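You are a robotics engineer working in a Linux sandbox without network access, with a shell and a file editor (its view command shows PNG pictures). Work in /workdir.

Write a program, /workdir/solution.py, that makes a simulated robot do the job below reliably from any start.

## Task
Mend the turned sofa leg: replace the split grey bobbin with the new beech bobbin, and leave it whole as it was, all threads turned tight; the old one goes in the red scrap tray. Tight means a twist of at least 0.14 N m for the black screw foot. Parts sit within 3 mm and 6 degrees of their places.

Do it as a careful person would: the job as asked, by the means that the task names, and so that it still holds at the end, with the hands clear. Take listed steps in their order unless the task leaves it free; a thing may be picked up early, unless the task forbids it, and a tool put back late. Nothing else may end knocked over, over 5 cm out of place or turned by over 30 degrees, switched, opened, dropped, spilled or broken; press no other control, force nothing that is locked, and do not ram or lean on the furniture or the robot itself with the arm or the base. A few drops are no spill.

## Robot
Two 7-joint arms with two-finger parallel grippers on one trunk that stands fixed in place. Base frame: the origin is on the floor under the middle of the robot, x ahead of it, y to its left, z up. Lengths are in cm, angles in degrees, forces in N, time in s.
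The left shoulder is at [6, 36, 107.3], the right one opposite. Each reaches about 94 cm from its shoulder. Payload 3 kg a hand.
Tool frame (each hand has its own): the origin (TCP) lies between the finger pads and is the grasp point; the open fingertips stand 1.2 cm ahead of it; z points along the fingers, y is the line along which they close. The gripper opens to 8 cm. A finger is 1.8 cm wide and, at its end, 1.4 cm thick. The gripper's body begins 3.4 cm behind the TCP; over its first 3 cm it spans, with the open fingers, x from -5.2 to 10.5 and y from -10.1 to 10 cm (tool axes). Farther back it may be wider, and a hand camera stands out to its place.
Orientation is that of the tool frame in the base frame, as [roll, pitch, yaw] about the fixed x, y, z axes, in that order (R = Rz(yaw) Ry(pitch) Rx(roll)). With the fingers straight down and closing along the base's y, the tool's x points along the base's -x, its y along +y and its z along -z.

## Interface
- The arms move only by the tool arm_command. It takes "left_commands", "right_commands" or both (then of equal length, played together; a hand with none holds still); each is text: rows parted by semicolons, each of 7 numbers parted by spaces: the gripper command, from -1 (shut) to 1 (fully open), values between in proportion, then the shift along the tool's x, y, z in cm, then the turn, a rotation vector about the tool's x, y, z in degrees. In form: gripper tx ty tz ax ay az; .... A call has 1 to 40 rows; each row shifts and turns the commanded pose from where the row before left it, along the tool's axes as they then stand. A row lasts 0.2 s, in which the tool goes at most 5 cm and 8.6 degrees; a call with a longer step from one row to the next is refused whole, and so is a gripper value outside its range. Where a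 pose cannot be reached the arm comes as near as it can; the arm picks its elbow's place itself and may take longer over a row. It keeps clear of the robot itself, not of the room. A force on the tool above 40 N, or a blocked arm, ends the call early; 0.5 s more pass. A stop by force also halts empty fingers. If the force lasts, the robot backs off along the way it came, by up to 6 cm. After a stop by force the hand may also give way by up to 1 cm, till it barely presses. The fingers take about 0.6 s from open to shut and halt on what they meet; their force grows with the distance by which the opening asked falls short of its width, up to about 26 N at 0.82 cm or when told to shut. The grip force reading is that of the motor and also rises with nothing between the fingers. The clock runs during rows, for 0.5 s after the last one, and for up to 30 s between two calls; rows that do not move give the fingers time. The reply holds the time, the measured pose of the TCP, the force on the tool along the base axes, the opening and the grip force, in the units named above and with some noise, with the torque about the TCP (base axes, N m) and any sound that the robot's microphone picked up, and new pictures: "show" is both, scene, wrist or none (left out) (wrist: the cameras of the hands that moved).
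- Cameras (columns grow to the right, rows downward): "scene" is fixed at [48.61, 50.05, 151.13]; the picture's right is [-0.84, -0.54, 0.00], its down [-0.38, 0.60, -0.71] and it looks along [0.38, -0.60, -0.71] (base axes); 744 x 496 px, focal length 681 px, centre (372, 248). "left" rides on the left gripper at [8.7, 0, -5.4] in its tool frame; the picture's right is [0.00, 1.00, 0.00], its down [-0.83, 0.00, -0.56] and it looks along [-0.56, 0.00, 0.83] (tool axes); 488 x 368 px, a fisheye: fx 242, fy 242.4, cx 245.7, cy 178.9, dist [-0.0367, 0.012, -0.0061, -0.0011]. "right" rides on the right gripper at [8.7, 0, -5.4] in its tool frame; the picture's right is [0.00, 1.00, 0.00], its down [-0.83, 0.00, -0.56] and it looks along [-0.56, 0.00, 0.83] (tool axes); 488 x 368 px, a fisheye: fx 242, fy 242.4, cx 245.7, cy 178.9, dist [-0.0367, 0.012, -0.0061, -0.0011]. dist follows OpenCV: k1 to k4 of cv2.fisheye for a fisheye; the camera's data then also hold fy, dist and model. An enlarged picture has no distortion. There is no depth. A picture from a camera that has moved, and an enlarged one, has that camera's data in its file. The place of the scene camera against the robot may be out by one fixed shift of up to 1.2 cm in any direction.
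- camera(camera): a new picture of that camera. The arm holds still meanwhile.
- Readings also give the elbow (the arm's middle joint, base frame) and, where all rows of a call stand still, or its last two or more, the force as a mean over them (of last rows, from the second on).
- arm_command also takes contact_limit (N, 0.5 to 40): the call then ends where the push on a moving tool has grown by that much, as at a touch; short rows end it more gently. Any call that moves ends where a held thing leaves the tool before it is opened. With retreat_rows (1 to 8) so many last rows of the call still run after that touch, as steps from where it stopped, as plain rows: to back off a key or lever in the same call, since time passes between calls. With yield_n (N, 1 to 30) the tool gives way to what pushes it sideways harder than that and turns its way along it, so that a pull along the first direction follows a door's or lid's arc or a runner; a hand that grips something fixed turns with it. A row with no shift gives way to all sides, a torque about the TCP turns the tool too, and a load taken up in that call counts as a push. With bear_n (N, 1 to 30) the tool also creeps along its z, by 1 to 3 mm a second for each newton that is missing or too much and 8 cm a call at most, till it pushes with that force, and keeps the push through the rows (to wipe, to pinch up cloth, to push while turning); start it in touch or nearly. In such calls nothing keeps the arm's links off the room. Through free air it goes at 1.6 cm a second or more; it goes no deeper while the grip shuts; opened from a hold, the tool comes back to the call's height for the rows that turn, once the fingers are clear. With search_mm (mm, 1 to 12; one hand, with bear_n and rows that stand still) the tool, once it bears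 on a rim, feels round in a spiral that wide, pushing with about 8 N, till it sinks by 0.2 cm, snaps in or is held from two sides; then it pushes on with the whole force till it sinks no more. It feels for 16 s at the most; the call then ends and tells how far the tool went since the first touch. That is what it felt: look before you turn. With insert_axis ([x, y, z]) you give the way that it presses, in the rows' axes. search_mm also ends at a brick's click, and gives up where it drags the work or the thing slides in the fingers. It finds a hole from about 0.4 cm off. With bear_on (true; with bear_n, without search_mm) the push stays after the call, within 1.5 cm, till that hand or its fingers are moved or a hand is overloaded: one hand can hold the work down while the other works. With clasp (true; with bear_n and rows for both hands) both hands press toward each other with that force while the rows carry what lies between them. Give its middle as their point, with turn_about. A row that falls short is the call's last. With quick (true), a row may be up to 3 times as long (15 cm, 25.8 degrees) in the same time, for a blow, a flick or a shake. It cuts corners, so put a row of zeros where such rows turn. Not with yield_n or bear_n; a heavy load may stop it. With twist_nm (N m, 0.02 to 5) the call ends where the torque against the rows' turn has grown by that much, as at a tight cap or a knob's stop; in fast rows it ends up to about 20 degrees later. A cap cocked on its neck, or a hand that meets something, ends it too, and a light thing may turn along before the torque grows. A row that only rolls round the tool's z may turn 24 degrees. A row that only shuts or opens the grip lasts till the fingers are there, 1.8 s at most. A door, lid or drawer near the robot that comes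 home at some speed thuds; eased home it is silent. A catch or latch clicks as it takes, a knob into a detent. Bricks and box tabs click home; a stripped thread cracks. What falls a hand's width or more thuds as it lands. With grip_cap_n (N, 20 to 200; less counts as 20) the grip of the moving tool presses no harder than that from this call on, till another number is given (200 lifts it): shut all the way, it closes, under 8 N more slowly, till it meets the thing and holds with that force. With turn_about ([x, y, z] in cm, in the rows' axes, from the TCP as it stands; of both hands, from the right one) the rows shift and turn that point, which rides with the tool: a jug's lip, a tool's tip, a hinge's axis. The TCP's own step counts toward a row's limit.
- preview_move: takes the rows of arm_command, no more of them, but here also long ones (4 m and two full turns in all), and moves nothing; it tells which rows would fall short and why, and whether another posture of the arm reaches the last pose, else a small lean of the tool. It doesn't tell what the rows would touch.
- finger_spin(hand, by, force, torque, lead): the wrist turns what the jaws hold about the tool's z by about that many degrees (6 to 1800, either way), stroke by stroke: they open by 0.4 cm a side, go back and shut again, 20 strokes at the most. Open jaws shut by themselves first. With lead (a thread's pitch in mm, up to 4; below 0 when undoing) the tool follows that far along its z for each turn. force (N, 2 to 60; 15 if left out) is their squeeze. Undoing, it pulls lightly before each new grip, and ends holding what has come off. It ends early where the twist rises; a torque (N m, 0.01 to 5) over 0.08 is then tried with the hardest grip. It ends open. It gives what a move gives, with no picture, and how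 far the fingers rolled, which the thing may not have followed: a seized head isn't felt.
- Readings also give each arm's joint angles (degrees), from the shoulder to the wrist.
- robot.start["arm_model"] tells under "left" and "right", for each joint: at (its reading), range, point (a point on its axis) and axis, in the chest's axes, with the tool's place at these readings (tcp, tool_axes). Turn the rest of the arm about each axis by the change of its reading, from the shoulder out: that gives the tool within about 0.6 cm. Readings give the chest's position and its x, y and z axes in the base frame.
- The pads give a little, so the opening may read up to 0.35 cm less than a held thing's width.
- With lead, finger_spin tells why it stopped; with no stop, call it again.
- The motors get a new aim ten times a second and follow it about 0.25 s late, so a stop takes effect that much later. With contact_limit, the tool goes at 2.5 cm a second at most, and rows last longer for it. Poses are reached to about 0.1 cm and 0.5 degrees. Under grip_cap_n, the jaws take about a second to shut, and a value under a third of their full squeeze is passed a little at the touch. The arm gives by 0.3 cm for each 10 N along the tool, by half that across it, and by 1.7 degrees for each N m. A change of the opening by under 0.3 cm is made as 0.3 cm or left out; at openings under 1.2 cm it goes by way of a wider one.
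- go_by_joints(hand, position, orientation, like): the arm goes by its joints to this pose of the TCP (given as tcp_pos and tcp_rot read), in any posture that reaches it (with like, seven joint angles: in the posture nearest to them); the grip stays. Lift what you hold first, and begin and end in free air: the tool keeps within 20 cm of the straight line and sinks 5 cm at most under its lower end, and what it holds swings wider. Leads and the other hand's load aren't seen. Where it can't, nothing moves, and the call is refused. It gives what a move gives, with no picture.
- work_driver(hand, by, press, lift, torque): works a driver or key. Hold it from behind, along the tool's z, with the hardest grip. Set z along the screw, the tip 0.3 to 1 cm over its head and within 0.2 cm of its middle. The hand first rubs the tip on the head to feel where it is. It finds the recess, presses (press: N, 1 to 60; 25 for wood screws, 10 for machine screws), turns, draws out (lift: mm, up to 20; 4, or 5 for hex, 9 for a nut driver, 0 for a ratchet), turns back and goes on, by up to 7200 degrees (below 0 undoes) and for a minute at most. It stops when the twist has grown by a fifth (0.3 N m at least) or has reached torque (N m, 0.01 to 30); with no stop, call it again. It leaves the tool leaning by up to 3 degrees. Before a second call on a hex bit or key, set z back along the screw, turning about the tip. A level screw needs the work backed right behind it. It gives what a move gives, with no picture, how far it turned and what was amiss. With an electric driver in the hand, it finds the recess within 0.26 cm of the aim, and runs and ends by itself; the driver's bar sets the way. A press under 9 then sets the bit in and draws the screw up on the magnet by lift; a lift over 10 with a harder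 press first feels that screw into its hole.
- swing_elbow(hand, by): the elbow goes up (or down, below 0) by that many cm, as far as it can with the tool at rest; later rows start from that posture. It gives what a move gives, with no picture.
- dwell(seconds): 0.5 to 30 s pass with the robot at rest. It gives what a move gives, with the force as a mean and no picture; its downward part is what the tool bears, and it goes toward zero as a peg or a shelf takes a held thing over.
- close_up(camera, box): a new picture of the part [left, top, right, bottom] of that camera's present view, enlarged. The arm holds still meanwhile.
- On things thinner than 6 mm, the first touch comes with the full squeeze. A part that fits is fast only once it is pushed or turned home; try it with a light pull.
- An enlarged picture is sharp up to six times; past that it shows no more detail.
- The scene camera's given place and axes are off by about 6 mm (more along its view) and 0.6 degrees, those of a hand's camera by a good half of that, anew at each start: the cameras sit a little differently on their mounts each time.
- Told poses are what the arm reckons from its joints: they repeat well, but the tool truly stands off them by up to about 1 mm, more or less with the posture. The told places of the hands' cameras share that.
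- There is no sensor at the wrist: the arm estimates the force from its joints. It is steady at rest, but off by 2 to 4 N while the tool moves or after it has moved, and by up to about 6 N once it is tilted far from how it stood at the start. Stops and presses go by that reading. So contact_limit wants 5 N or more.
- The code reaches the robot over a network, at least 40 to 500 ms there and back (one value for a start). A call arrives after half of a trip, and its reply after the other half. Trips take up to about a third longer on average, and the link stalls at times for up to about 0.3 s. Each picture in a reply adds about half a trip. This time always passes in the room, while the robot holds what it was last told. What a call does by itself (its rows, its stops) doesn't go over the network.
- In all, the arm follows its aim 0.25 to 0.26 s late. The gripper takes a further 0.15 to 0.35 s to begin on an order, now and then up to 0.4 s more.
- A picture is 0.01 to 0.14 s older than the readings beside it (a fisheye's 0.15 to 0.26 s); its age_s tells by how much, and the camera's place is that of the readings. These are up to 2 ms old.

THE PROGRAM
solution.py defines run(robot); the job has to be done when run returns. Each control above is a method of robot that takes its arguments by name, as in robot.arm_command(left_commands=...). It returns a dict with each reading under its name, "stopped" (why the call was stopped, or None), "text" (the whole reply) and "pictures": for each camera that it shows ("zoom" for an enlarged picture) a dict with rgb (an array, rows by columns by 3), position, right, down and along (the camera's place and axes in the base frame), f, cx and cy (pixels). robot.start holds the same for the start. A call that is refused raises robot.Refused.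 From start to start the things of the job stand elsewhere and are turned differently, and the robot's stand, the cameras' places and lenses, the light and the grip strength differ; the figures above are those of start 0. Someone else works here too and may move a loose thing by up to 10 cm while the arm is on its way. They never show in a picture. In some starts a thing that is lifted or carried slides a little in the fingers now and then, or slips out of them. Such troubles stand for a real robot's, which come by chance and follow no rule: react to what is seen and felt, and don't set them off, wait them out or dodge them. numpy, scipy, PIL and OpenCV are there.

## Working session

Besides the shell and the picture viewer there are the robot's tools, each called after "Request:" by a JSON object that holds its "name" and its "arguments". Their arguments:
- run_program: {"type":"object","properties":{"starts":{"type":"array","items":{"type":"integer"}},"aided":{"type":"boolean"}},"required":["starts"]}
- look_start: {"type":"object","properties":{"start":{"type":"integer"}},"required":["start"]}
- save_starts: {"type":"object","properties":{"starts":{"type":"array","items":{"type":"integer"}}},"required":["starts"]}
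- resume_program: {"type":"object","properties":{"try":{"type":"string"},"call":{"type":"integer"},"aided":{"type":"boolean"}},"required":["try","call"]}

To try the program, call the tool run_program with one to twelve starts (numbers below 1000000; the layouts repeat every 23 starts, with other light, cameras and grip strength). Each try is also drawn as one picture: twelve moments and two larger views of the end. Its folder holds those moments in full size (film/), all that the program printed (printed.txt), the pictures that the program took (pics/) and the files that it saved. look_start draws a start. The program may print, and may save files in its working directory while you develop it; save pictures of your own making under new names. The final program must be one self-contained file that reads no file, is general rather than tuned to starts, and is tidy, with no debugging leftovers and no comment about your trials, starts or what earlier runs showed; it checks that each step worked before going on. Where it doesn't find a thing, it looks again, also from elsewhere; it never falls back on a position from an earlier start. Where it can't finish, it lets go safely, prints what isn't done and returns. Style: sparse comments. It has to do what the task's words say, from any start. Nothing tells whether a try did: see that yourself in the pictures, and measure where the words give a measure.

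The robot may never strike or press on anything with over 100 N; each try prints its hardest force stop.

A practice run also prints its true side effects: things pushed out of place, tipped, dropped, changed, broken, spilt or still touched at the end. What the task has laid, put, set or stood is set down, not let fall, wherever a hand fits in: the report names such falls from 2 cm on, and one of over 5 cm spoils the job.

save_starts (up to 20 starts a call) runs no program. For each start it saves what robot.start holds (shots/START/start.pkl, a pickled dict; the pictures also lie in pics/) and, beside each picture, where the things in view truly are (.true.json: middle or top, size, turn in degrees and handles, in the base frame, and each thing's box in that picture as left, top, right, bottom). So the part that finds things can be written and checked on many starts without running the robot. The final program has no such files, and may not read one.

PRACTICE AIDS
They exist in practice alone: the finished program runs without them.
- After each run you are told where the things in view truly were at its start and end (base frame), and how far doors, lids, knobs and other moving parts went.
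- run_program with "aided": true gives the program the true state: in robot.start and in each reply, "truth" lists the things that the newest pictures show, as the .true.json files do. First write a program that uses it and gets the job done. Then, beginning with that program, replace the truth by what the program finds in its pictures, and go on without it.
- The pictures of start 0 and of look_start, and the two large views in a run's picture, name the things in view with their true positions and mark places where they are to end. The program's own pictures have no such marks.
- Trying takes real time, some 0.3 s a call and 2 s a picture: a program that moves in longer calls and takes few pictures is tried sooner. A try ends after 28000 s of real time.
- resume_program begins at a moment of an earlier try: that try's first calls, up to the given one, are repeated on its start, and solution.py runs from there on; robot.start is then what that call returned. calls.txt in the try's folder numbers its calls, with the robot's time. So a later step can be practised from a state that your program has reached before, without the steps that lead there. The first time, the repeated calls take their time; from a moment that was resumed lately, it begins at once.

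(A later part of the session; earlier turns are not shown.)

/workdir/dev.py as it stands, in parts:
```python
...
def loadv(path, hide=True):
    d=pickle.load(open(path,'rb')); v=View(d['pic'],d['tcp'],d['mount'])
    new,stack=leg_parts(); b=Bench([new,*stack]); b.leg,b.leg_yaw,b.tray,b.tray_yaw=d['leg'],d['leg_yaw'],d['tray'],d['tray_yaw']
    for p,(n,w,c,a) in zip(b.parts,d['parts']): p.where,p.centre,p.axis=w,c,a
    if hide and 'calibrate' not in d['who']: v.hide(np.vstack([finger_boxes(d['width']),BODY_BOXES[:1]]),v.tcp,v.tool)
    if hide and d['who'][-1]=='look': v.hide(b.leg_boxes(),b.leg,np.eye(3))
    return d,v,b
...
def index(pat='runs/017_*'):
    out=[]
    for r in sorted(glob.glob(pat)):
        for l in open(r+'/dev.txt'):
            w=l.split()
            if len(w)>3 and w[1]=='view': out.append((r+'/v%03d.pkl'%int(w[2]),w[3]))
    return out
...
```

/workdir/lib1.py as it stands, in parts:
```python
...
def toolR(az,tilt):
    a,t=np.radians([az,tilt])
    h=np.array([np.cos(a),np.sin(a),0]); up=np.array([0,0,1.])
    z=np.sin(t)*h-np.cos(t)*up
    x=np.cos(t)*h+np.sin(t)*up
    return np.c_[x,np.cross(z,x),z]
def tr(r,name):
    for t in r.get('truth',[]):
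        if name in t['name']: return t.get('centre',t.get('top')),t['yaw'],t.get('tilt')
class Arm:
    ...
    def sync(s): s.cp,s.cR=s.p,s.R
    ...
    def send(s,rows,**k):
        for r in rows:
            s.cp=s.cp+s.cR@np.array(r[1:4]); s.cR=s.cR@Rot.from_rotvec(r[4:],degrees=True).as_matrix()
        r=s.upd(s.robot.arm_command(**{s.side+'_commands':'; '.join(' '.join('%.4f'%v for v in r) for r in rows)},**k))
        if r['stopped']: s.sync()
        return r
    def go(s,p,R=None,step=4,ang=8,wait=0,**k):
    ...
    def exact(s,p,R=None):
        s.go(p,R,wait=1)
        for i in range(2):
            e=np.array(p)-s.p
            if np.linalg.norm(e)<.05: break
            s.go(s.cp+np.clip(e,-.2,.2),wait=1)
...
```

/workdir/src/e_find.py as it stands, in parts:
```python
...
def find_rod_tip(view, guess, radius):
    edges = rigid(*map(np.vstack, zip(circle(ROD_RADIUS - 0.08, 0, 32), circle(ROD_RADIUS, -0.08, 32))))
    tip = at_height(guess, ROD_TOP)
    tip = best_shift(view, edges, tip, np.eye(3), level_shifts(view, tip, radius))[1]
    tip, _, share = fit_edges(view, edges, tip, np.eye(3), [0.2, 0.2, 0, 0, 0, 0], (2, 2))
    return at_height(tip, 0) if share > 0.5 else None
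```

View /workdir/start0/pics/000_scene.png

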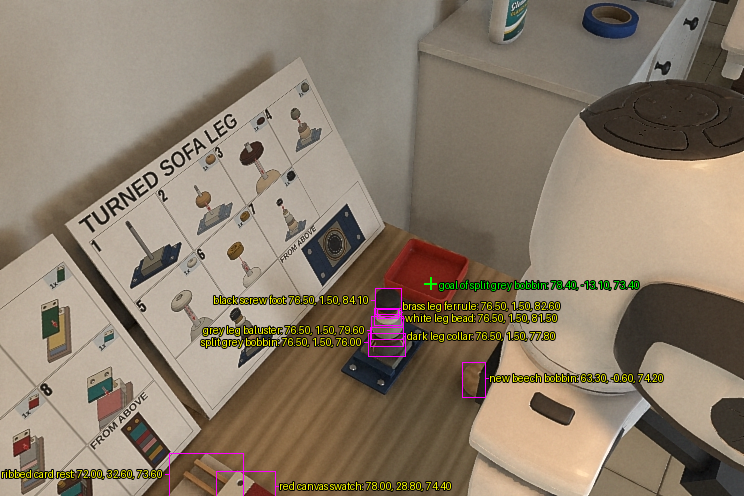

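```bash
cd /workdir && ls runs | tail -40; cat lay.py | head -40; cat ctx.py; cat t8.py; cat runs/017_start49/dev.txt | head -150
```

```text
008_start2
008_start21
008_start22
008_start3
008_start4
008_start5
008_start8
009_start1
010_start1
011_start0
011_start1
011_start12
011_start14
011_start20
011_start23
011_start24
011_start30
011_start35
011_start37
011_start43
011_start7
012_start4
013_start4
014_start1
015_start1
015_start6
016_start6
017_start46
017_start49
017_start50
017_start51
017_start53
017_start54
017_start55
017_start56
017_start57
017_start59
017_start63
017_start68
018_start59
import json
LAY={}
for s in range(23):
    T={}
    for c in ['scene','left','right']:
        for t in json.load(open(f'shots/{s}/pics/000_{c}.true.json'))['things']: T.setdefault(t['name'],t)
    LAY[s]=dict(leg=T['dark leg collar']['centre'][:2] if 'dark leg collar' in T else None,bob=T.get('new beech bobbin',{}).get('centre',[None]*3)[:2],tray=T['scrap tray']['top'][:2],yaw=T['scrap tray']['yaw'])
if __name__=='__main__':
    for s,v in LAY.items(): print(s,v)
import sys,re
run=sys.argv[1]; pat=sys.argv[2]; b=int(sys.argv[3]); a=int(sys.argv[4]); mx=int(sys.argv[5]) if len(sys.argv)>5 else 3
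L=[re.sub(r' +',' ',l.rstrip()).replace('[ ','[').replace('arm_command stopped: stopped in ','').replace(' (right hand)','').replace('bring/','') for l in open(f'runs/{run}/dev.txt')]
hits=[i for i,l in enumerate(L) if re.search(pat,l)][:mx]; keep=sorted({j for i in hits for j in range(max(0,i-b),min(len(L),i+a+1))})
print('==',run)
for k,j in enumerate(keep):
    if k and keep[k-1]!=j-1: print('..')
    print(L[j][:150])
from dev import *
from lay import LAY
class R: start=pickle.load(open('shots/0/start.pkl','rb'))
for s,L in LAY.items():
    j=Job(R); b=j.bench; b.leg=np.r_[L['leg'],0]; b.tray=np.r_[L['tray'],0]; b.tray_yaw=L['yaw']; b.stack_up(j.stack)
    for p in j.stack: p.where='hand'
    j.new.centre=np.r_[L['bob'],74.25]
    arm=j.right; arm.rod=b.leg; part=j.old
    arm.take(part,j.leg_pose(part,part.centre).moved(.4*UP))
    t0=time.time()
    opening, middle = 5.5, at_height(b.tray, TRAY_FLOOR + part.height / 2)
    options = [(cost + np.abs(shift) @ [0.1, 0.1, 0.8], arm, pose)
                   for shift in grid([-0.8, 0, 0.8], [-0.8, 0, 0.8], [0, 0.3, 0.6, 1.0])
                   for cost, _, pose in set_down_poses(arm, middle + turn(UP, b.tray_yaw) @ shift, (0, -5, -10))]
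    f=best_pose(options,opening,b.blocks()); p=f and f[1]
    print(s, f and ('tray az%.0f t%.0f'%(p.az-arm.outward(p.tcp),p.tilt), p.tcp+p.axes@arm.offset-middle, round(clearance(p.hand(opening),b.blocks()),2), round(arm.slack(p),1)),'%.1fs'%(time.time()-t0),end=' | ')
    try:
        a,p,_=j.plan_grip(j.new,'leg'); print(a.side,'sw%.0f'%(p.az-a.outward(p.tcp)),round(clearance(p.hand(6.3),b.blocks([j.new])),2),round(a.slack(p),1))
    except Trouble as e: print(e)
   0.0 survey right call 0
  13.0   view 1 survey call 4
  13.0     find_plate [76.52  0.96  0.  ]
  13.0     find_tray (array([ 76.66, -13.86,   0.  ]), np.float64(80.85264403190517))
  16.4   view 2 survey/use/calibrate call 6
  16.4     camera_mount (array([ 8.55, -0.5 , -5.31]), 1.0)
  19.9   view 3 survey/measure_leg call 9
  19.9     sight_near foot [76.45  1.46 83.93] ax[0. 0. 1.] share 0.75 mis 0.18 err [-0.05 -0.04 -0.17] tilt 0 0.7s
  23.3   view 4 survey/measure_leg call 12
  23.3     sight_near foot [76.43  1.43 83.94] ax[0. 0. 1.] share 0.84 mis 0.22 err [-0.07 -0.07 -0.16] tilt 0 0.6s
  23.3     sight_anywhere new bobbin [83.9  14.24 74.21] ax[0.   0.02 1.  ] share 0.92 mis 0.13 err [ 0.1  -0.76  0.01] tilt 0 1.1s
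  27.4   view 5 survey/confirm/look_down/look call 14
  27.4     sight_near new bobbin [83.71 14.88 74.06] ax[0.01 0.01 1.  ] share 0.97 mis 0.18 err [-0.09 -0.12 -0.14] tilt 0 0.3s
  27.4 unscrew right call 14
  45.0 comes_free right call 19
  47.1    -> False w 3.12 [76.5   1.53 84.71]
  56.3 comes_free right call 24
  58.4    -> False w 3.12 [76.51  1.55 84.76]
  68.2 comes_free right call 30
  70.3    -> False w 3.1 [76.48  1.52 84.86]
  79.6 comes_free right call 35
  81.8    -> False w 3.08 [76.45  1.52 84.9 ]
  92.0 comes_free right call 41
  94.1    -> False w 3.08 [76.48  1.54 85.14]
 103.8 comes_free right call 46
 105.9    -> False w 3.08 [76.53  1.55 85.11]
 115.0 comes_free right call 51
 117.1    -> False w 3.04 [76.5   1.55 85.23]
 128.8 comes_free right call 58
 130.1    -> True w 3.04 [76.46  1.48 85.61]
 131.6 park foot right call 60
 131.6 set_down foot [66.43  1.93 74.4 ] az32 t0 r0  right call 60
 139.5    -> 0.0 w 4.42 [66.5   1.9  78.62]
 139.5   view 6 bring/park/look call 65
 139.5     sight_near foot [66.52  1.95 73.86] ax[0.01 0.01 1.  ] share 0.81 mis 0.67 err [ 0.02  0.05 -0.04] tilt 0 0.3s
 139.5 lift_off ferrule right call 65
 142.5 grasp ferrule [76.34  1.39 83.8 ] az28 t40 r0  right call 66
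 147.1    -> None w 2.44 [76.3   1.35 87.19]
 147.1 park ferrule right call 69
 147.1 set_down ferrule [67.84 -5.61 74.7 ] az26 t40 r0  right call 69
 155.0    -> 0.0 w 3.84 [67.89 -5.62 78.92]
 155.0   view 7 bring/park/look call 74
 155.0     sight_near ferrule [68.06 -5.61 73.4 ] ax[0.01 0.01 1.  ] share 0.93 mis 0.63 err [-0.14 -0.01 -0.1 ] tilt 0 0.6s
 155.0 lift_off bead right call 74
 158.2 grasp bead [76.34  1.39 82.6 ] az28 t40 r0  right call 75
 166.5    -> None w 3.2 [76.19  1.42 87.33]
 166.5 park bead right call 81
 166.5 set_down bead [67.84  9.38 74.7 ] az30 t40 r0  right call 81
 174.6    -> 0.0 w 4.72 [67.87  9.38 78.9 ]
 174.6   view 8 bring/park/look call 86
 174.6     sight_near bead [68.    9.41 73.5 ] ax[-0.01  0.    1.  ] share 0.99 mis 0.38 err [-0.1  -0.09 -0.1 ] tilt 0 0.6s
 174.6 lift_off baluster right call 86
 177.7 grasp baluster [76.34  1.39 80.  ] az28 t40 r0  right call 87
 184.8    -> None w 4.0 [76.32  1.4  87.35]
 184.8 park baluster right call 90
 184.8 set_down baluster [72.34 16.89 74.7 ] az27 t40 r0  right call 90
 192.8    -> 0.0 w 5.5 [72.29 16.83 78.99]
 192.8   view 9 bring/park/look call 95
 192.8     sight_near baluster [72.42 16.89 74.14] ax[-0.01  0.    1.  ] share 0.97 mis 0.58 err [-0.08 -0.11 -0.16] tilt 0 0.6s
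 192.8 lift_off collar right call 95
 197.0 grasp collar [76.34  1.39 79.  ] az28 t40 r0  right call 96
 206.7    -> None w 4.2 [76.39  1.38 87.29]
 206.7 park collar right call 100
 206.7 set_down collar [60.34 -2.6  74.7 ] az20 t40 r0  right call 100
 214.8    -> 0.0 w 5.7 [60.29 -2.65 78.78]
 214.8   view 10 bring/park/look call 105
 214.8     sight_near collar [60.49 -2.57 73.39] ax[0.01 0.01 1.  ] share 0.94 mis 0.21 err [-0.11 -0.07 -0.11] tilt 0 0.6s
 214.8 lift_off split bobbin right call 105
 218.2 grasp split bobbin [76.34  1.39 76.9 ] az28 t40 r0  right call 106
 226.3    -> None w 4.8 [76.41  1.44 87.65]
 226.3 scrap split bobbin right call 110
 229.4   view 11 bring/scrap/locate_tray/look_down/look call 112
 229.4     find_tray (array([ 76.17, -13.44,   0.  ]), np.float64(170.94748140850265))
 229.4 set_down split bobbin [ 76.08 -13.49  75.8 ] az30 t40 r0  right call 112
 238.5    -> 0.0 w 5.5 [ 76.15 -13.52  80.03]
 242.1   view 12 bring/scrap/locate_tray/look_down/look call 119
 242.1     find_tray (array([ 76.17, -13.43,   0.  ]), np.float64(171.3078355367818))
 242.1     sight_near split bobbin [ 76.16 -13.53  74.74] ax[0. 0. 1.] share 0.79 mis 0.27 err [-0.24 -0.13  0.14] tilt 0 0.1s
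 242.1 pick_up new bobbin  right call 119
 252.7   view 13 bring/pick_up/use/calibrate call 122
 252.7     camera_mount (array([ 8.73, -0.3 , -5.65]), 0.91)
 257.8   view 14 bring/pick_up/look call 125
 257.8     sight_near new bobbin [83.83 14.96 74.29] ax[-0.    0.01  1.  ] share 0.93 mis 0.08 err [ 0.03 -0.04  0.09] tilt 0 1.1s
 260.0 grasp new bobbin [83.73 14.98 74.7 ] az-15 t40 r0  left call 126
 264.9    -> None w 4.8 [83.72 14.93 78.81]
 264.9 thread new bobbin left call 129
 268.8   view 15 bring/thread call 132
 268.8     find_rod_tip [76.52  1.51  0.  ]
 268.8     sight_in_hand new bobbin [73.38  2.92 86.17] ax[0.   0.03 1.  ] share 0.88 mis 0.61 err [-0.02  0.02 -0.03] tilt 1 0.7s
 274.5   view 16 bring/thread call 136
 274.5     sight_in_hand new bobbin [76.55  1.49 84.45] ax[0.   0.03 1.  ] share 0.90 mis 0.51 err [ 0.05 -0.01 -0.05] tilt 1 0.7s
 282.6   view 17 bring/thread call 140
 282.6     sight_near new bobbin [76.56  1.38 76.07] ax[0. 0. 1.] share 0.83 mis 0.23 err [ 0.06 -0.12  0.07] tilt 0 0.1s
 282.6 pick_up collar  left call 140
 294.3   view 18 bring/pick_up/look call 144
 294.3     sight_near collar [60.35 -2.51 73.35] ax[0.01 0.01 1.  ] share 0.97 mis 0.16 err [-0.25 -0.01 -0.15] tilt 0 1.0s
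 296.4 grasp collar [60.25 -2.54 74.7 ] az20 t40 r0  right call 145
 302.6    -> None w 4.16 [60.23 -2.49 78.88]
 302.6 thread collar right call 149
 314.1   view 19 bring/thread call 154
 314.1     find_rod_tip [76.39  1.55  0.  ]
 314.1     sight_in_hand collar [73.42  0.1  85.1 ] ax[0.01 0.02 1.  ] share 0.96 mis 0.30 err [-0.08  0.   -0.1 ] tilt 1 0.8s
 321.7   view 20 bring/thread call 160
 321.7     sight_in_hand collar [76.36  1.53 83.73] ax[0.01 0.03 1.  ] share 0.97 mis 0.12 err [-0.14 -0.07 -0.17] tilt 1 0.7s
 328.9   view 21 bring/thread call 164
 328.9     sight_near collar [76.43  1.43 77.67] ax[0. 0. 1.] share 0.88 mis 0.29 err [-0.07 -0.07 -0.13] tilt 0 0.1s
 328.9 pick_up baluster  right call 164
 333.6   view 22 bring/pick_up/look call 167
 333.6     sight_near baluster [72.42 16.89 74.14] ax[-0.  0.  1.] share 0.99 mis 0.51 err [-0.08 -0.11 -0.16] tilt 0 1.1s
 336.1 grasp baluster [72.33 16.84 74.7 ] az27 t40 r0  right call 168
 341.1    -> None w 3.98 [72.31 16.83 78.8 ]
 341.1 thread baluster right call 171
 345.3   view 23 bring/thread call 174
 345.3     find_rod_tip [76.41  1.52  0.  ]
 345.3     sight_in_hand baluster [73.5   0.03 85.94] ax[-0.02  0.01  1.  ] share 0.94 mis 0.64 err [-0.    0.03 -0.16] tilt 1 0.8s
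 352.0   view 24 bring/thread call 179
 352.0     sight_in_hand baluster [76.39  1.52 84.56] ax[-0.02  0.02  1.  ] share 0.94 mis 0.67 err [-0.11  0.02 -0.14] tilt 1 0.8s
 358.7   view 25 bring/thread call 183
 358.7     sight_near baluster [76.38  1.45 79.44] ax[0. 0. 1.] share 0.81 mis 0.33 err [-0.12 -0.05 -0.16] tilt 0 0.1s
 358.7 pick_up bead  right call 183
 362.9   view 26 bring/pick_up/look call 186
 362.9     sight_near bead [68.02  9.4  73.5 ] ax[-0. -0.  1.] share 0.99 mis 0.34 err [-0.08 -0.1  -0.1 ] tilt 0 1.1s
 365.1 grasp bead [67.93  9.35 74.7 ] az30 t40 r0  right call 187
 370.1    -> None w 3.1 [67.98  9.34 78.85]
 370.1 thread bead right call 190
 373.7   view 27 bring/thread call 193
 373.7     find_rod_tip [76.4   1.52  0.  ]
 373.7     sight_in_hand bead [73.33 -0.07 85.38] ax[-0.03  0.06  1.  ] share 0.92 mis 0.92 err [-0.07  0.03 -0.12] tilt 4 0.8s
 383.6   view 28 bring/thread call 201
 383.6     sight_in_hand bead [76.47  1.48 83.82] ax[-0.03  0.06  1.  ] share 0.90 mis 0.80 err [-0.03 -0.02 -0.08] tilt 4 0.7s
 389.0   view 29 bring/thread call 205
 389.0     sight_near bead [76.45  1.44 81.42] ax[0. 0. 1.] share 0.83 mis 0.23 err [-0.05 -0.06 -0.08] tilt 0 0.1s
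 389.0 pick_up ferrule  right call 205
 392.7   view 30 bring/pick_up/look call 208
 392.7     sight_near ferrule [68.07 -5.61 73.39] ax[0.01 0.01 1.  ] share 0.92 mis 0.58 err [-0.13 -0.01 -0.11] tilt 0 1.0s
 394.9 grasp ferrule [67.98 -5.65 74.7 ] az20 t40 r0  right call 209
 399.4    -> None w 2.4 [67.92 -5.62 78.83]
 399.4 thread ferrule right call 212
 403.6   view 31 bring/thread call 216
 403.6     find_rod_tip [76.4   1.53  0.  ]
 403.6     sight_in_hand ferrule [73.54 -0.04 85.26] ax[0.   0.01 1.  ] share 0.88 mis 1.00 err [-0.06  0.06 -0.14] tilt 0 0.7s
 409.3   view 32 bring/thread call 220
 409.3     sight_in_hand ferrule [76.39  1.5  83.48] ax[-0.05 -0.01  1.  ] share 0.92 mis 0.91 err [-0.11  0.   -0.32] tilt 0 0.8s
 414.3   view 33 bring/thread call 224
 414.3     sight_near ferrule [76.44  1.48 82.44] ax[0. 0. 1.] share 0.83 mis 0.81 err [-0.06 -0.02 -0.16] tilt 0 0.1s
 414.3 pick_up foot  right call 224
 418.3   view 34 bring/pick_up/look call 227
 418.3     sight_near foot [66.52  1.94 73.86] ax[0.01 0.01 1.  ] share 0.84 mis 0.52 err [ 0.02  0.04 -0.04] tilt 0 0.6s
 420.1 grasp foot [66.52  1.94 74.4 ] az32 t0 r0  right call 228
 425.2    -> None w 3.04 [66.55  1.9  78.52]
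```

```bash
cd /workdir && for r in runs/017_*; do echo $r; grep -E "find_rod_tip|thread [a-z]" $r/dev.txt | grep -v TROUBLE | awk '{ if ($2=="thread") {printf "  %s(%s):", substr($3,1,4), ($4=="bobbin"? substr($5,1,1): substr($4,1,1))} else {printf "%s %s", $3,$4} }' | cut -c1-260; echo; done
```

```text
runs/017_start46
  new(r):14 bring/thread[76.51 1.4315 bring/thread16 bring/thread  coll(r):18 bring/thread[76.55 1.4719 bring/thread  coll(r):22 bring/thread[76.51 1.4423 bring/thread24 bring/thread  balu(r):26 bring/thread[76.51 1.4527 bring/thread28 bring/thread  bead(r):30

runs/017_start49
  new(l):15 bring/thread[76.52 1.5116 bring/thread17 bring/thread  coll(r):19 bring/thread[76.39 1.5520 bring/thread21 bring/thread  balu(r):23 bring/thread[76.41 1.5224 bring/thread25 bring/thread  bead(r):27 bring/thread[76.4 1.5228 bring/thread29 bring/thre

runs/017_start50
  new(r):  new(r):20 bring/thread[76.42 1.5721 bring/thread22 bring/thread  coll(r):24 bring/thread[76.42 1.5825 bring/thread  coll(r):26 bring/thread[76.43 1.5827 bring/thread28 bring/thread  balu(r):30 bring/thread[76.42 1.5731 bring/thread32 bring/thread  b

runs/017_start51
  new(r):14 bring/thread[76.46 -8.4715 bring/thread16 bring/thread  coll(r):18 bring/thread[76.45 -8.4919 bring/thread20 bring/thread  balu(r):22 bring/thread[76.45 -8.4823 bring/thread24 bring/thread  bead(r):26 bring/thread[76.42 -8.4727 bring/thread28 bring

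runs/017_start53
  new(r):14 bring/thread[76.46 1.5415 bring/thread16 bring/thread  coll(r):18 bring/thread[76.46 1.5719 bring/thread  coll(r):20 bring/thread[76.5 1.6  coll(r):21 bring/thread[76.45 1.622 bring/thread23 bring/thread  balu(r):25 bring/thread[76.54 1.5426 bring/

runs/017_start54
  new(l):

runs/017_start55

runs/017_start56
  new(l):15 bring/thread[76.47 1.5416 bring/thread17 bring/thread  coll(r):19 bring/thread[76.44 1.520 bring/thread21 bring/thread  balu(r):23 bring/thread[76.5 1.5224 bring/thread25 bring/thread  bead(r):27 bring/thread[76.41 1.5128 bring/thread29 bring/threa

runs/017_start57

runs/017_start59
  new(r):14 bring/thread[76.46 1.51  new(r):15 bring/thread[76.46 1.4816 bring/thread17 bring/thread  coll(r):19 bring/thread[76.47 1.5120 bring/thread  coll(r):21 bring/thread[76.47 1.4922 bring/thread23 bring/thread  balu(r):25 bring/thread[76.44 1.526 bring

runs/017_start63
  new(r):14 bring/thread[76.48 1.4515 bring/thread16 bring/thread  coll(r):18 bring/thread[76.5 1.519 bring/thread20 bring/thread  balu(r):22 bring/thread[76.57 1.523 bring/thread24 bring/thread  bead(r):26 bring/thread[76.54 1.5427 bring/thread28 bring/thread

runs/017_start68
  new(l):15 bring/thread[76.46 -3.516 bring/thread17 bring/thread  coll(r):19 bring/thread[76.54 -3.5720 bring/thread21 bring/thread  balu(r):23 bring/thread[76.54 -3.5624 bring/thread25 bring/thread  bead(r):27 bring/thread[76.52 -3.4428 bring/thread  bead(r)
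```

```bash
cd /workdir && cat > t11.py <<'EOF'
from dev import *
import sys
last=None
for path,who in index('runs/017_*'):
    if not who.endswith('thread'): continue
    d,v,b=loadv(path)
    if abs(d['radius']-4.6)>1e-6: continue
    run=path.split('/')[1]
    if run!=last: print('\n'+run[4:],end=' '); last=run; n=0
    n+=1
    if n>9: continue
    t=find_rod_tip(v,b.leg,0.7); y0=[1.5,-3.5,-8.5][int(np.argmin(abs(np.array([1.5,-3.5,-8.5])-b.leg[1])))]
    print('%s%s'%(d['held'][0][:3],d['side'][0]), 'None' if t is None else '%+.0f,%+.0f'%(100*(t[0]-76.5),100*(t[1]-y0)),end=' | ')
EOF
python3 t11.py
```

```text
start46 newr +1,-7 | colr +5,-3 | colr +2,-6 | balr +1,-5 | bear +6,-4 | ferr +9,-4 | 
start49 newl +2,+1 | colr -11,+5 | balr -9,+2 | bear -10,+2 | ferr -10,+3 | 
start50 newr -8,+7 | colr -8,+8 | colr -7,+8 | balr -8,+7 | bear -9,+9 | ferr -9,+9 | 
start51 newr -4,+3 | colr -5,+1 | balr -5,+2 | bear -8,+3 | ferr -7,+8 | ferr -6,+9 | 
start53 newr -4,+4 | colr -4,+7 | colr -5,+10 | colr -5,+10 | balr +5,+4 | bear +6,+8 | ferr +3,+10 | 
start56 newl -3,+4 | colr -6,+0 | balr +0,+2 | bear -9,+1 | ferr -11,+7 | 
start59 newr -4,+1 | newr -4,-2 | colr -3,+1 | colr -3,-1 | balr -7,-0 | bear -5,+3 | bear -3,+5 | ferr -6,+9 | 
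start63 newr -2,-5 | colr -0,-0 | balr -0,-4 | bear +5,-0 | ferr +5,+3 | ferr +8,+2 | ferr +2,-2 | ferr +8,+1 | ferr -1,+9 | 
start68 newl -4,-0 | colr +4,-7 | balr +4,-6 | bear +1,+5 | bear +4,-6 | ferr +4,+6 | ferr +12,-0 | ferr +12,-2 | ferr +4,+2 | 
```

```bash
cd /workdir && for s in 46 50 51 53 59 68; do python3 ctx.py 017_start$s "missed the rod|jammed" 8 0 2 | grep -vE "view |TROUBLE|thread [a-z]" | cut -c1-135; done
```

```text
== 017_start46
== 017_start50
 337.2 find_rod_tip [76.42 1.58 0. ]
 337.2 sight_in_hand collar [73.51 0.11 85.26] ax[0.01 0.01 1. ] share 0.95 mis 0.48 err [-0.09 0.11 -0.04] tilt 0 0.7s
 342.9 sight_in_hand collar [76.44 1.66 83.76] ax[0.01 0.01 1. ] share 0.99 mis 0.30 err [-0.06 0.06 -0.04] tilt 0 0.8s
 345.3 call 174 row 3: the force on the to [76.32, 1.6, 84.4]
 347.6 call 176 row 2: the force on the to [76.32, 1.59, 84.39]
== 017_start51
== 017_start53
 337.6 find_rod_tip [76.46 1.57 0. ]
 337.6 sight_in_hand collar [73.46 0.02 85.19] ax[0.01 0. 1. ] share 0.90 mis 0.44 err [-0.04 0.02 -0.01] tilt 0 0.7s
 342.6 call 163 row 7: the force on the to [76.42, 1.62, 85.65]
 346.8 sight_in_hand collar [76.43 1.53 83.71] ax[0.01 0. 1. ] share 0.90 mis 0.45 err [0.03 0.03 0.01] tilt 0 0.8s
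 349.7 call 168 row 3: the force on the to [76.45, 1.57, 84.46]
 353.0 call 170 row 6: the force on the to [76.47, 1.54, 82.91]
 355.7 call 172 row 3: the force on the to [76.46, 1.52, 82.62]
 361.9 find_rod_tip [76.5 1.6 0. ]
 361.9 sight_in_hand collar [73.53 0.06 85.3 ] ax[0. -0.01 1. ] share 0.92 mis 0.52 err [-0.07 0.06 0. ] tilt 0 0.7s
 372.2 call 183 row 8: the force on the to [76.57, 1.58, 85.58]
 375.3 call 185 row 5: the force on the to [76.56, 1.57, 85.55]
== 017_start59
 257.4 grasp new bobbin [58.97 0.6 74.7 ] az17 t40 r0 right call 121
 263.5 -> None w 4.73 [58.94 0.63 78.9 ]
 267.3 find_rod_tip [76.46 1.51 0. ]
 267.3 sight_in_hand new bobbin [73.54 -0.05 85.96] ax[-0.01 -0.01 1. ] share 0.90 mis 0.33 err [-0.06 0.05 -0.04] tilt 0 0.8s
 276.0 call 134 row 6: the force on the to [76.53, 1.49, 85.68]
 278.4 call 136 row 3: the force on the to [76.49, 1.5, 85.69]
..
 315.1 find_rod_tip [76.47 1.51 0. ]
 315.1 sight_in_hand collar [73.34 -0.12 85.31] ax[-0.01 -0.01 1. ] share 0.87 mis 0.62 err [-0.06 -0.02 0.01] tilt 1 0.7s
 323.9 sight_in_hand collar [76.46 1.54 83.63] ax[-0. -0. 1.] share 0.87 mis 0.53 err [-0.04 -0.06 -0.07] tilt 1 0.7s
 326.3 call 169 row 4: the force on the to [76.63, 1.6, 84.37]
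 328.5 call 171 row 2: the force on the to [76.6, 1.58, 84.32]
== 017_start68
 382.3 find_rod_tip [76.52 -3.44 0. ]
 382.3 sight_in_hand bead [73.57 -4.99 85.54] ax[0. -0. 1.] share 0.94 mis 0.93 err [0.07 0.01 0.14] tilt 0 0.8s
 387.9 call 207 row 7: the force on the to [76.46, -3.5, 85.58]
 391.7 sight_in_hand bead [76.53 -3.48 83.79] ax[-0. -0. 1.] share 0.93 mis 0.87 err [0.03 -0.08 0.09] tilt 0 0.7s
 393.9 call 212 row 3: the force on the to [76.47, -3.54, 84.36]
 396.1 call 214 row 3: the force on the to [76.45, -3.57, 84.32]
```

```bash
cd /workdir && sed -n '1,400p' runs/017_start53/joints.txt | awk '$1>=158 && $1<=190' | sed 's/  */ /g; s/\[ /[/g' | cut -c1-150; echo; awk '$1>=128 && $1<=146' runs/017_start59/joints.txt | sed 's/  */ /g; s/\[ /[/g' | cut -c1-150
```

```text
158 333.4 arm_c r [67.85 -13.02 78.92] err [0.03 -0.02 0.02] az20 t40 [32 46 -17 119 -22 -26 -153] [31 -23 124] [0 4 -1] 4.2
159 336.1 arm_c r [73.45 -0. 87.25] err [-0.01 0.06 -0.05] az28 t40 [24 44 0 100 -30 -4 -153] [32 -25 124] [-1 2 -1] 4.2
160 337.6 arm_c r [73.42 -0.01 86.4 ] err [-0.04 0.05 -0.1 ] az28 t40 [25 45 -1 99 -30 -5 -152] [32 -24 124] [1 3 0] 4.2
162 340.4 arm_c r [76.42 1.57 86.3 ] err [0. 0.04 -0.01] az28 t40 [23 50 3 90 -26 0 -158] [33 -24 121] [-1 3 1] 4.2
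163 342.6 arm_c r [76.42 1.62 85.65] err [0. 0.09 0.73] az28 t40 [23 51 3 90 -26 -1 -158] [33 -24 121] [1 3 -1] 4.12
164 343.9 arm_c r [76.4 1.63 85.71] err [-0.02 0.01 -0.04] az28 t40 [22 51 3 90 -26 -1 -158] [33 -24 121] [0 3 -1] 4.12
165 345.6 arm_c r [76.45 1.54 84.9 ] err [0.03 -0.08 -0.05] az28 t40 [23 52 3 90 -27 -1 -158] [33 -24 120] [2 1 0] 4.12
166 346.8 arm_c r [76.46 1.55 84.91] err [0.04 -0.07 -0.04] az28 t40 [23 52 3 90 -26 -1 -158] [33 -24 120] [2 1 -1] 4.12
168 349.7 arm_c r [76.45 1.57 84.46] err [0.03 -0.05 5.41] az28 t40 [23 52 3 89 -27 -2 -158] [34 -24 120] [2 3 -1] 4.12
169 350.9 arm_c r [76.44 1.51 84.53] err [-0.01 -0.06 -0.03] az29 t40 [23 52 3 89 -27 -2 -158] [34 -24 120] [4 2 -1] 4.12
170 353.0 arm_c r [76.47 1.54 82.91] err [0.02 -0.03 3.87] az29 t40 [23 54 2 88 -27 -3 -157] [34 -24 119] [1 2 0] 4.12
171 354.2 arm_c r [76.46 1.53 83. ] err [-0.01 -0.01 -0.01] az29 t40 [23 54 2 88 -28 -3 -158] [34 -24 119] [3 3 -1] 4.12
172 355.7 arm_c r [76.46 1.52 82.62] err [-0.01 -0.02 3.6 ] az29 t40 [23 55 2 88 -28 -3 -157] [34 -24 119] [3 3 1] 4.12
173 357.0 arm_c r [76.45 1.53 82.6 ] err [-0.01 0.01 -0.12] az29 t40 [23 55 2 88 -28 -3 -157] [34 -24 119] [4 2 -1] 4.12
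174 359.0 arm_c r [76.28 1.59 87.33] err [-0.14 0.06 0.02] az28 t40 [21 49 5 91 -28 1 -157] [33 -25 122] [1 3 -1] 4.12
175 360.4 arm_c r [73.59 -0. 87.35] err [0.08 0.02 0.04] az28 t40 [24 44 1 99 -30 -4 -154] [32 -25 124] [1 5 -1] 4.12
176 361.9 arm_c r [73.53 0.05 86.5 ] err [0.02 0.07 -0.01] az28 t40 [24 45 0 99 -30 -5 -153] [32 -24 124] [1 4 0] 4.12
178 364.8 arm_c r [76.55 1.54 86.27] err [0.05 -0.05 -0.03] az28 t40 [21 50 4 90 -30 0 -156] [33 -25 121] [0 2 0] 4.12
179 366.0 arm_c r [76.51 1.65 86.27] err [0.01 0.06 -0.03] az28 t40 [21 50 4 90 -30 0 -156] [33 -25 121] [1 2 0] 4.12
180 367.3 arm_c r [76.56 1.55 86.34] err [0.06 -0.04 0.04] az28 t40 [21 50 4 90 -30 0 -156] [33 -25 121] [0 4 -1] 4.12
181 368.6 arm_c r [76.41 1.6 86.25] err [-0.09 0.01 -0.05] az28 t40 [22 50 4 90 -30 0 -155] [33 -25 121] [1 3 0] 4.12
182 369.8 arm_c r [76.56 1.57 86.34] err [0.06 -0.02 0.04] az28 t40 [21 50 4 90 -30 0 -156] [33 -25 121] [0 3 1] 4.12
183 372.2 arm_c r [76.57 1.58 85.58] err [0.07 -0.01 0.73] az28 t40 [22 51 4 89 -30 0 -155] [34 -25 121] [-1 3 -1] 4.12
184 373.5 arm_c r [76.57 1.59 85.7 ] err [0. 0.01 0.02] az28 t40 [21 51 4 89 -30 0 -155] [33 -25 121] [-1 3 -1] 4.12
185 375.3 arm_c r [76.56 1.57 85.55] err [-0.01 -0.01 0.67] az28 t40 [22 51 4 89 -30 0 -155] [33 -25 121] [0 3 0] 4.12
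186 376.6 arm_c r [76.56 1.58 85.58] err [0. 0.01 0.03] az28 t40 [22 51 4 89 -30 0 -155] [33 -25 121] [0 3 0] 4.12
187 377.8 arm_c r [76.48 1.59 87.33] err [-0.02 0. 0.03] az28 t40 [20 49 6 90 -30 1 -155] [33 -25 122] [1 3 -1] 4.12
188 379.3 arm_c r [73.55 0.01 87.23] err [-0.04 -0.02 -0.07] az28 t40 [23 44 1 99 -32 -5 -152] [32 -25 124] [-1 4 -1] 4.12
189 380.8 arm_c r [73.53 0.01 86.49] err [-0.06 -0.02 -0.01] az28 t40 [24 45 0 99 -32 -5 -152] [32 -25 124] [-1 3 0] 4.12

129 269.9 arm_c r [76.45 1.5 86.5 ] err [0.03 0.01 0.06] az28 t40 [23 50 3 91 -23 -1 -161] [33 -24 121] [0 -3 -1] 4.73
130 270.9 arm_c r [76.45 1.52 86.53] err [0.03 0.03 0.09] az28 t40 [23 50 3 91 -23 -1 -161] [33 -24 121] [0 -2 -1] 4.73
131 272.0 arm_c r [76.39 1.52 86.37] err [-0.03 0.03 -0.07] az28 t40 [23 50 3 91 -23 -1 -161] [33 -24 121] [1 -2 -1] 4.73
132 273.1 arm_c r [76.39 1.51 86.45] err [-0.03 0.02 0.01] az28 t40 [23 50 3 91 -23 -1 -161] [33 -24 121] [1 -2 -2] 4.73
133 274.1 arm_c r [76.5 1.48 86.45] err [0.08 -0.01 0.01] az28 t40 [23 50 3 91 -23 -1 -161] [33 -24 121] [0 -2 -2] 4.73
134 276.0 arm_c r [76.53 1.49 85.68] err [0.11 0. 0.66] az28 t40 [23 51 3 90 -23 -2 -161] [33 -24 121] [0 -2 -1] 4.73
135 277.2 arm_c r [76.52 1.49 85.78] err [-0.01 0. 0. ] az29 t40 [23 51 3 90 -23 -1 -161] [33 -24 121] [1 -2 -2] 4.73
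136 278.4 arm_c r [76.49 1.5 85.69] err [-0.04 0.01 0.65] az29 t40 [23 51 3 90 -23 -2 -161] [33 -24 121] [0 -2 -1] 4.73
137 279.5 arm_c r [76.5 1.5 85.67] err [0.01 0. -0.02] az29 t40 [23 51 3 90 -23 -2 -161] [33 -24 121] [0 -2 -1] 4.73
138 280.6 arm_c r [76.43 1.42 87.42] err [0.01 -0.07 -0.02] az28 t40 [22 49 5 91 -24 0 -161] [33 -25 122] [0 -2 -2] 4.73
139 281.9 arm_c r [73.55 -0.02 87.43] err [0.04 0.04 -0.01] az28 t40 [24 44 1 100 -25 -4 -158] [31 -24 124] [2 0 -1] 4.73
140 283.3 arm_c r [73.53 -0.03 86.71] err [0.02 0.03 0.07] az28 t40 [26 45 -1 100 -25 -5 -158] [31 -24 124] [2 -1 -2] 4.73
142 285.5 arm_c r [76.42 1.46 86.42] err [-0. 0.01 -0.01] az28 t40 [23 50 3 91 -25 -1 -159] [33 -24 121] [1 -2 -2] 4.73
143 287.6 arm_c r [76.42 1.52 85.07] err [-0. 0.07 0.02] az28 t40 [24 52 2 90 -25 -2 -158] [33 -24 120] [1 -2 0] 4.73
144 288.6 arm_c r [76.43 1.51 85.08] err [0.01 0.06 0.03] az28 t40 [24 52 2 90 -25 -2 -158] [33 -24 120] [1 -2 0] 4.73
146 293.8 arm_c r [76.39 1.46 76.6 ] err [-0.03 0.01 -0. ] az28 t40 [26 63 -2 83 -26 -6 -156] [35 -22 114] [0 -2 2] 4.73
```

```bash
cd /workdir && cat lib1.py ex11.py; head -30 runs/017_start53/calls.txt; grep -n "^18[0-5]" runs/017_start53/calls.txt | cut -c1-200; ls runs/017_start53 | head -20; cat ed.py
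```

```text
import numpy as np, pickle, time
from scipy.spatial.transform import Rotation as Rot
def R_of(rpy): return Rot.from_euler('xyz',rpy,degrees=True).as_matrix()
def toolR(az,tilt):
    a,t=np.radians([az,tilt])
    h=np.array([np.cos(a),np.sin(a),0]); up=np.array([0,0,1.])
    z=np.sin(t)*h-np.cos(t)*up
    x=np.cos(t)*h+np.sin(t)*up
    return np.c_[x,np.cross(z,x),z]
def tr(r,name):
    for t in r.get('truth',[]):
        if name in t['name']: return t.get('centre',t.get('top')),t['yaw'],t.get('tilt')
class Arm:
    def __init__(s,robot,side):
        s.robot,s.side=robot,side; s.upd(robot.start); s.grip=min(1,s.w/4-1); s.sync()
    def sync(s): s.cp,s.cR=s.p,s.R
    def upd(s,r):
        k=s.side+'_'; s.r=r; s.p=np.array(r[k+'tcp_pos']); s.R=R_of(r[k+'tcp_rot']); s.q=np.array(r[k+'joint angles']); s.w=r[k+'grip_width']; s.f=np.array(r.get(k+'mean force',r[k+'wrist_force'])); s.m=r[k+'moment']; return r
    def send(s,rows,**k):
        for r in rows:
            s.cp=s.cp+s.cR@np.array(r[1:4]); s.cR=s.cR@Rot.from_rotvec(r[4:],degrees=True).as_matrix()
        r=s.upd(s.robot.arm_command(**{s.side+'_commands':'; '.join(' '.join('%.4f'%v for v in r) for r in rows)},**k))
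        if r['stopped']: s.sync()
        return r
    def go(s,p,R=None,step=4,ang=8,wait=0,**k):
        if R is None: R=s.cR
        d=np.array(p,float)-s.cp; rv=Rot.from_matrix(s.cR.T@R).as_rotvec()
        n=max(1,int(np.ceil(np.linalg.norm(d)/step)),int(np.ceil(np.degrees(np.linalg.norm(rv))/ang)))
        rows=[];Rk=s.cR
        for i in range(n):
            rows.append([s.grip,*(Rk.T@d/n),*np.degrees(rv/n)]); Rk=Rk@Rot.from_rotvec(rv/n).as_matrix()
        rows+=[[s.grip,0,0,0,0,0,0]]*wait
        while len(rows)>40:
            s.send(rows[:40]); rows=rows[40:]
        return s.send(rows,**k)
    def exact(s,p,R=None):
        s.go(p,R,wait=1)
        for i in range(2):
            e=np.array(p)-s.p
            if np.linalg.norm(e)<.05: break
            s.go(s.cp+np.clip(e,-.2,.2),wait=1)
    def roll(s,a,**k):
        n=int(np.ceil(abs(a)/23.9)); return s.send([[s.grip,0,0,0,0,0,a/n]]*n,**k)
    def jaw(s,w): s.grip=max(-1,w/4-1); return s.send([[s.grip,0,0,0,0,0,0]])
    def st(s): return 't%.1f p%s rot%s q7 %.0f w%.2f f%s m%s %s'%(s.r['clock'],s.p,s.r[s.side+'_tcp_rot'],s.q[6],s.w,s.f.round(1),s.m,s.r['stopped'])
def run(robot):
    A=Arm(robot,'right'); A.grip=-1
    def st(t): print(t,'cmd',(A.cp).round(2),'err',(A.p-A.cp).round(2),'f',A.f.round(1),'w',A.w,(A.r['stopped'] or '')[:20])
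    st('s')
    for k in range(10): A.go(A.cp-[0,0,.15],wait=2); st('d')
    A.go(A.cp+[0,0,1.5],wait=2); st('u')
    for lim in (6,8,10):
        A.go(A.cp-[0,0,2.5],step=.5,contact_limit=lim); st('g%d'%lim)
        A.go([*A.cp[:2],84.8],wait=2); st('u')
1 5.4 s arm_command
2 11.1 s arm_command
3 13.7 s arm_command
4 14.1 s close_up
5 17.6 s arm_command
6 18.0 s close_up
7 20.5 s arm_command
8 21.9 s arm_command
9 22.3 s close_up
10 24.4 s arm_command
11 26.0 s arm_command
12 26.3 s close_up
13 31.0 s arm_command
14 31.4 s close_up
15 41.1 s arm_command
16 42.8 s arm_command
17 44.9 s arm_command
18 46.9 s arm_command
19 50.4 s arm_command
20 51.8 s arm_command
21 53.0 s arm_command
22 57.2 s arm_command
23 59.4 s arm_command
24 62.9 s arm_command
25 64.3 s arm_command
26 65.4 s arm_command
27 69.9 s arm_command
28 71.2 s arm_command
29 72.6 s arm_command
30 76.1 s arm_command
180:180 367.3 s arm_command
181:181 368.6 s arm_command
182:182 369.8 s arm_command
183:183 372.2 s arm_command
184:184 373.5 s arm_command
185:185 375.3 s arm_command
calls.txt
dev.txt
film
film.png
joints.txt
pics
printed.txt
solution.py
v001.pkl
v002.pkl
v003.pkl
v004.pkl
v005.pkl
v006.pkl
v007.pkl
v008.pkl
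v009.pkl
v010.pkl
v011.pkl
v012.pkl
def sub(path, old, new):
    path='/workdir/src/'+path
    s=open(path).read(); assert s.count(old)==1,(path,old,s.count(old)); open(path,'w').write(s.replace(old,new))
```

```bash
cd /workdir && cat > ex12.py <<'EOF'
def run(robot):
    np.set_printoptions(precision=2,suppress=True)
    A=Arm(robot,'right'); A.grip=-1
    R0=toolR(28,40)
    def state(t):
        r=robot.close_up(camera='right',box=[150,100,340,290]); c=tr(r,'collar')
        print(t,'tcp',A.p,'f',A.f.round(1),'w',A.w,'ring',c[0],'tilt',c[2],'rel',np.array(c[0])-A.p,(A.r['stopped'] or '')[:110],'t%.1f'%A.r['clock'])
    state('s')
    base=np.array([76.42,1.53,86.3])
    for off in ([.2,0,0],[0,.3,0],[-.35,0,0],[.4,0,0]):
        A.sync(); A.go(base+[0,0,.8],R0); A.exact(base+off-[0,0,.3],R0); state('above %s'%off)
        r=A.send([[-1,0,0,0,0,0,0]]*2,bear_n=8,search_mm=5,insert_axis=(-R0[2]).tolist()); state('search')
        print('   ',[l for l in r['text'].split('\n') if 'felt' in l or 'search' in l or 'went' in l])
        A.sync(); A.go([*A.p[:2],87.1],step=1)
EOF
cat lib1.py ex12.py > solution.py
```

```text
(no output)
```

Request:
{"name": "resume_program", "arguments": {"try": "017_start53", "call": 182, "aided": true}}

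```text
start 53: the program ran to its end; ended at 434 s after 29 calls; force stops 0; side effects: leg collar is still touched; picture: runs/019_start53/film.png
truly, at the start (base frame, cm): new beech bobbin middle [69.9, 12.0, 74.2], turned -89.0 degrees; dark leg collar middle [76.5, 1.5, 77.8], turned -90.0 degrees; grey leg baluster middle [76.5, 1.5, 79.6], turned -90.0 degrees; white leg bead middle [76.5, 1.5, 81.5], turned -90.0 degrees; brass leg ferrule middle [76.5, 1.5, 82.6], turned -90.0 degrees; black screw foot middle [76.5, 1.5, 84.1], turned -90.0 degrees; split grey bobbin middle [76.5, 1.5, 76.0], turned -90.0 degrees; scrap tray top [80.0, -9.9, 73.4], turned -74.0 degrees; green velvet swatch middle [64.0, 28.8, 74.4], turned -90.0 degrees; teal corduroy swatch middle [62.0, 36.4, 74.4], turned -90.0 degrees; brass post cap middle [60.0, 42.8, 73.6], turned -90.0 degrees; ribbed card rest middle [72.0, 32.6, 73.6], turned -90.0 degrees; red canvas swatch middle [78.0, 28.8, 74.4], turned -90.0 degrees; brass post cap middle [60.0, 47.6, 73.6], turned -90.0 degrees; blue twill swatch middle [78.2, 36.4, 74.4], turned -90.0 degrees; sample book back board middle [74.2, 45.2, 76.0], turned -90.0 degrees
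truly, at the end (base frame, cm): new beech bobbin middle [76.5, 1.5, 76.0], turned -86.0 degrees; dark leg collar middle [76.5, 1.4, 85.9], turned -80.0 degrees; grey leg baluster middle [62.0, 17.0, 74.3], turned -70.0 degrees; white leg bead middle [60.5, -2.5, 73.6], turned -98.0 degrees; brass leg ferrule middle [68.0, -5.5, 73.5], turned -92.0 degrees; black screw foot middle [66.4, 2.1, 73.9], turned 68.0 degrees; split grey bobbin middle [80.4, -10.2, 74.6], turned -141.0 degrees; scrap tray top [80.0, -9.9, 73.4], turned -74.0 degrees; red scrap tray middle [80.0, -9.9, 74.4], turned -74.0 degrees; sofa leg leaflet middle [99.0, 1.1, 86.3], turned -91.0 degrees; red canvas swatch middle [78.0, 28.8, 74.4], turned -90.0 degrees; green velvet swatch middle [64.0, 28.8, 74.4], turned -90.0 degrees; ribbed card rest middle [72.0, 32.6, 73.6], turned -90.0 degrees; teal corduroy swatch middle [62.0, 36.4, 74.4], turned -90.0 degrees; brass post cap middle [60.0, 42.8, 73.6], turned -90.0 degrees; blue twill swatch middle [78.2, 36.4, 74.4], turned -90.0 degrees
s tcp [76.55  1.54 86.34] f [-0.2  3.   0.8] w 4.12 ring [76.6, 1.6, 85.1] tilt 0 rel [ 0.05  0.06 -1.24]  t369.8
above [0.2, 0, 0] tcp [76.67  1.5  86.01] f [-0.1  3.1 -0.9] w 4.12 ring [76.7, 1.5, 84.8] tilt 1 rel [ 0.03  0.   -1.21]  t375.2
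search tcp [76.5   1.54 78.99] f [-0.6  2.8  2.6] w 4.12 ring [76.5, 1.5, 77.8] tilt 0 rel [ 0.   -0.04 -1.19] stopped in row 2 (right hand): it sank and bears again, or is held from two sides; the commanded pose is now t t382.9
    ['the right tool went since the first touch: [-0.16, 0.02, -6.67]']
above [0, 0.3, 0] tcp [76.43  1.82 86.  ] f [0.9 2.8 1. ] w 4.12 ring [76.4, 1.8, 84.8] tilt 1 rel [-0.03 -0.02 -1.2 ]  t388.6
search tcp [76.49  1.52 78.98] f [0.3 2.8 3.7] w 4.12 ring [76.5, 1.5, 77.8] tilt 0 rel [ 0.01 -0.02 -1.18] stopped in row 2 (right hand): it sank and bears again, or is held from two sides; the commanded pose is now t t397.4
    ['the right tool went since the first touch: [0.02, -0.31, -6.76]']
above [-0.35, 0, 0] tcp [76.05  1.52 86.02] f [0.6 2.7 0.1] w 4.12 ring [76.1, 1.6, 84.8] tilt 0 rel [ 0.05  0.08 -1.22]  t403.1
search tcp [76.5   1.5  78.96] f [0.6 3.3 4.2] w 4.12 ring [76.5, 1.5, 77.8] tilt 0 rel [ 0.    0.   -1.16] stopped in row 2 (right hand): it sank and bears again, or is held from two sides; the commanded pose is now t t413.3
    ['the right tool went since the first touch: [0.41, -0.02, -6.77]']
above [0.4, 0, 0] tcp [76.84  1.47 86.03] f [ 0.1  4.2 -0.1] w 4.12 ring [76.9, 1.5, 84.9] tilt 0 rel [ 0.06  0.03 -1.13]  t421.5
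search tcp [76.48  1.51 78.93] f [-0.   2.4  3.5] w 4.12 ring [76.5, 1.5, 77.8] tilt 1 rel [ 0.02 -0.01 -1.13] stopped in row 2 (right hand): it sank and bears again, or is held from two sides; the commanded pose is now t t430.7
    ['the right tool went since the first touch: [-0.35, 0.01, -6.79]']
```

```bash
cd /workdir && cat > ex13.py <<'EOF'
def run(robot):
    np.set_printoptions(precision=2,suppress=True)
    A=Arm(robot,'right'); A.grip=-1
    R0=toolR(28,40); NAME='new beech'; H=2.5
    def state(t):
        r=robot.close_up(camera='right',box=[150,100,340,290]); c=tr(r,NAME)
        print(t,'tcp',A.p,'f',A.f.round(1),'w',A.w,'ring',c[0],'tilt',c[2],'rel',np.array(c[0])-A.p,(A.r['stopped'] or '')[30:90],'t%.1f'%A.r['clock'])
        return np.array(c[0])
    c=state('s'); off=(c-[0,0,H/2]-A.p)@A.R
    hd=np.array([np.cos(np.radians(28)),np.sin(np.radians(28)),0])
    for tilt,roll,dx in ((40,0,0),(40,0,.5),(45,0,0),(32,0,0),(40,4,0),(40,0,.9)):
        R=Rot.from_rotvec(hd*roll,degrees=True).as_matrix()@toolR(28,tilt)
        p=np.array([76.5+dx,1.5,84.1+.5])-R@off
        A.sync(); A.go(p+[0,0,.8],R); A.go(p,R,wait=1); c=state('above %s'%((tilt,roll,dx),))
        r=A.send([[-1,0,0,0,0,0,0]]*2,bear_n=8,search_mm=6,insert_axis=(-R[2]).tolist()); state('  search')
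        print('   ',[l for l in r['text'].split('\n') if 'felt' in l or 'search' in l or 'went' in l])
        A.sync(); A.go([*A.p[:2],87.6],step=1,wait=1); c=state('  up'); off=(c-[0,0,H/2]-A.p)@A.R
EOF
cat lib1.py ex13.py > solution.py
```

```text
(no output)
```

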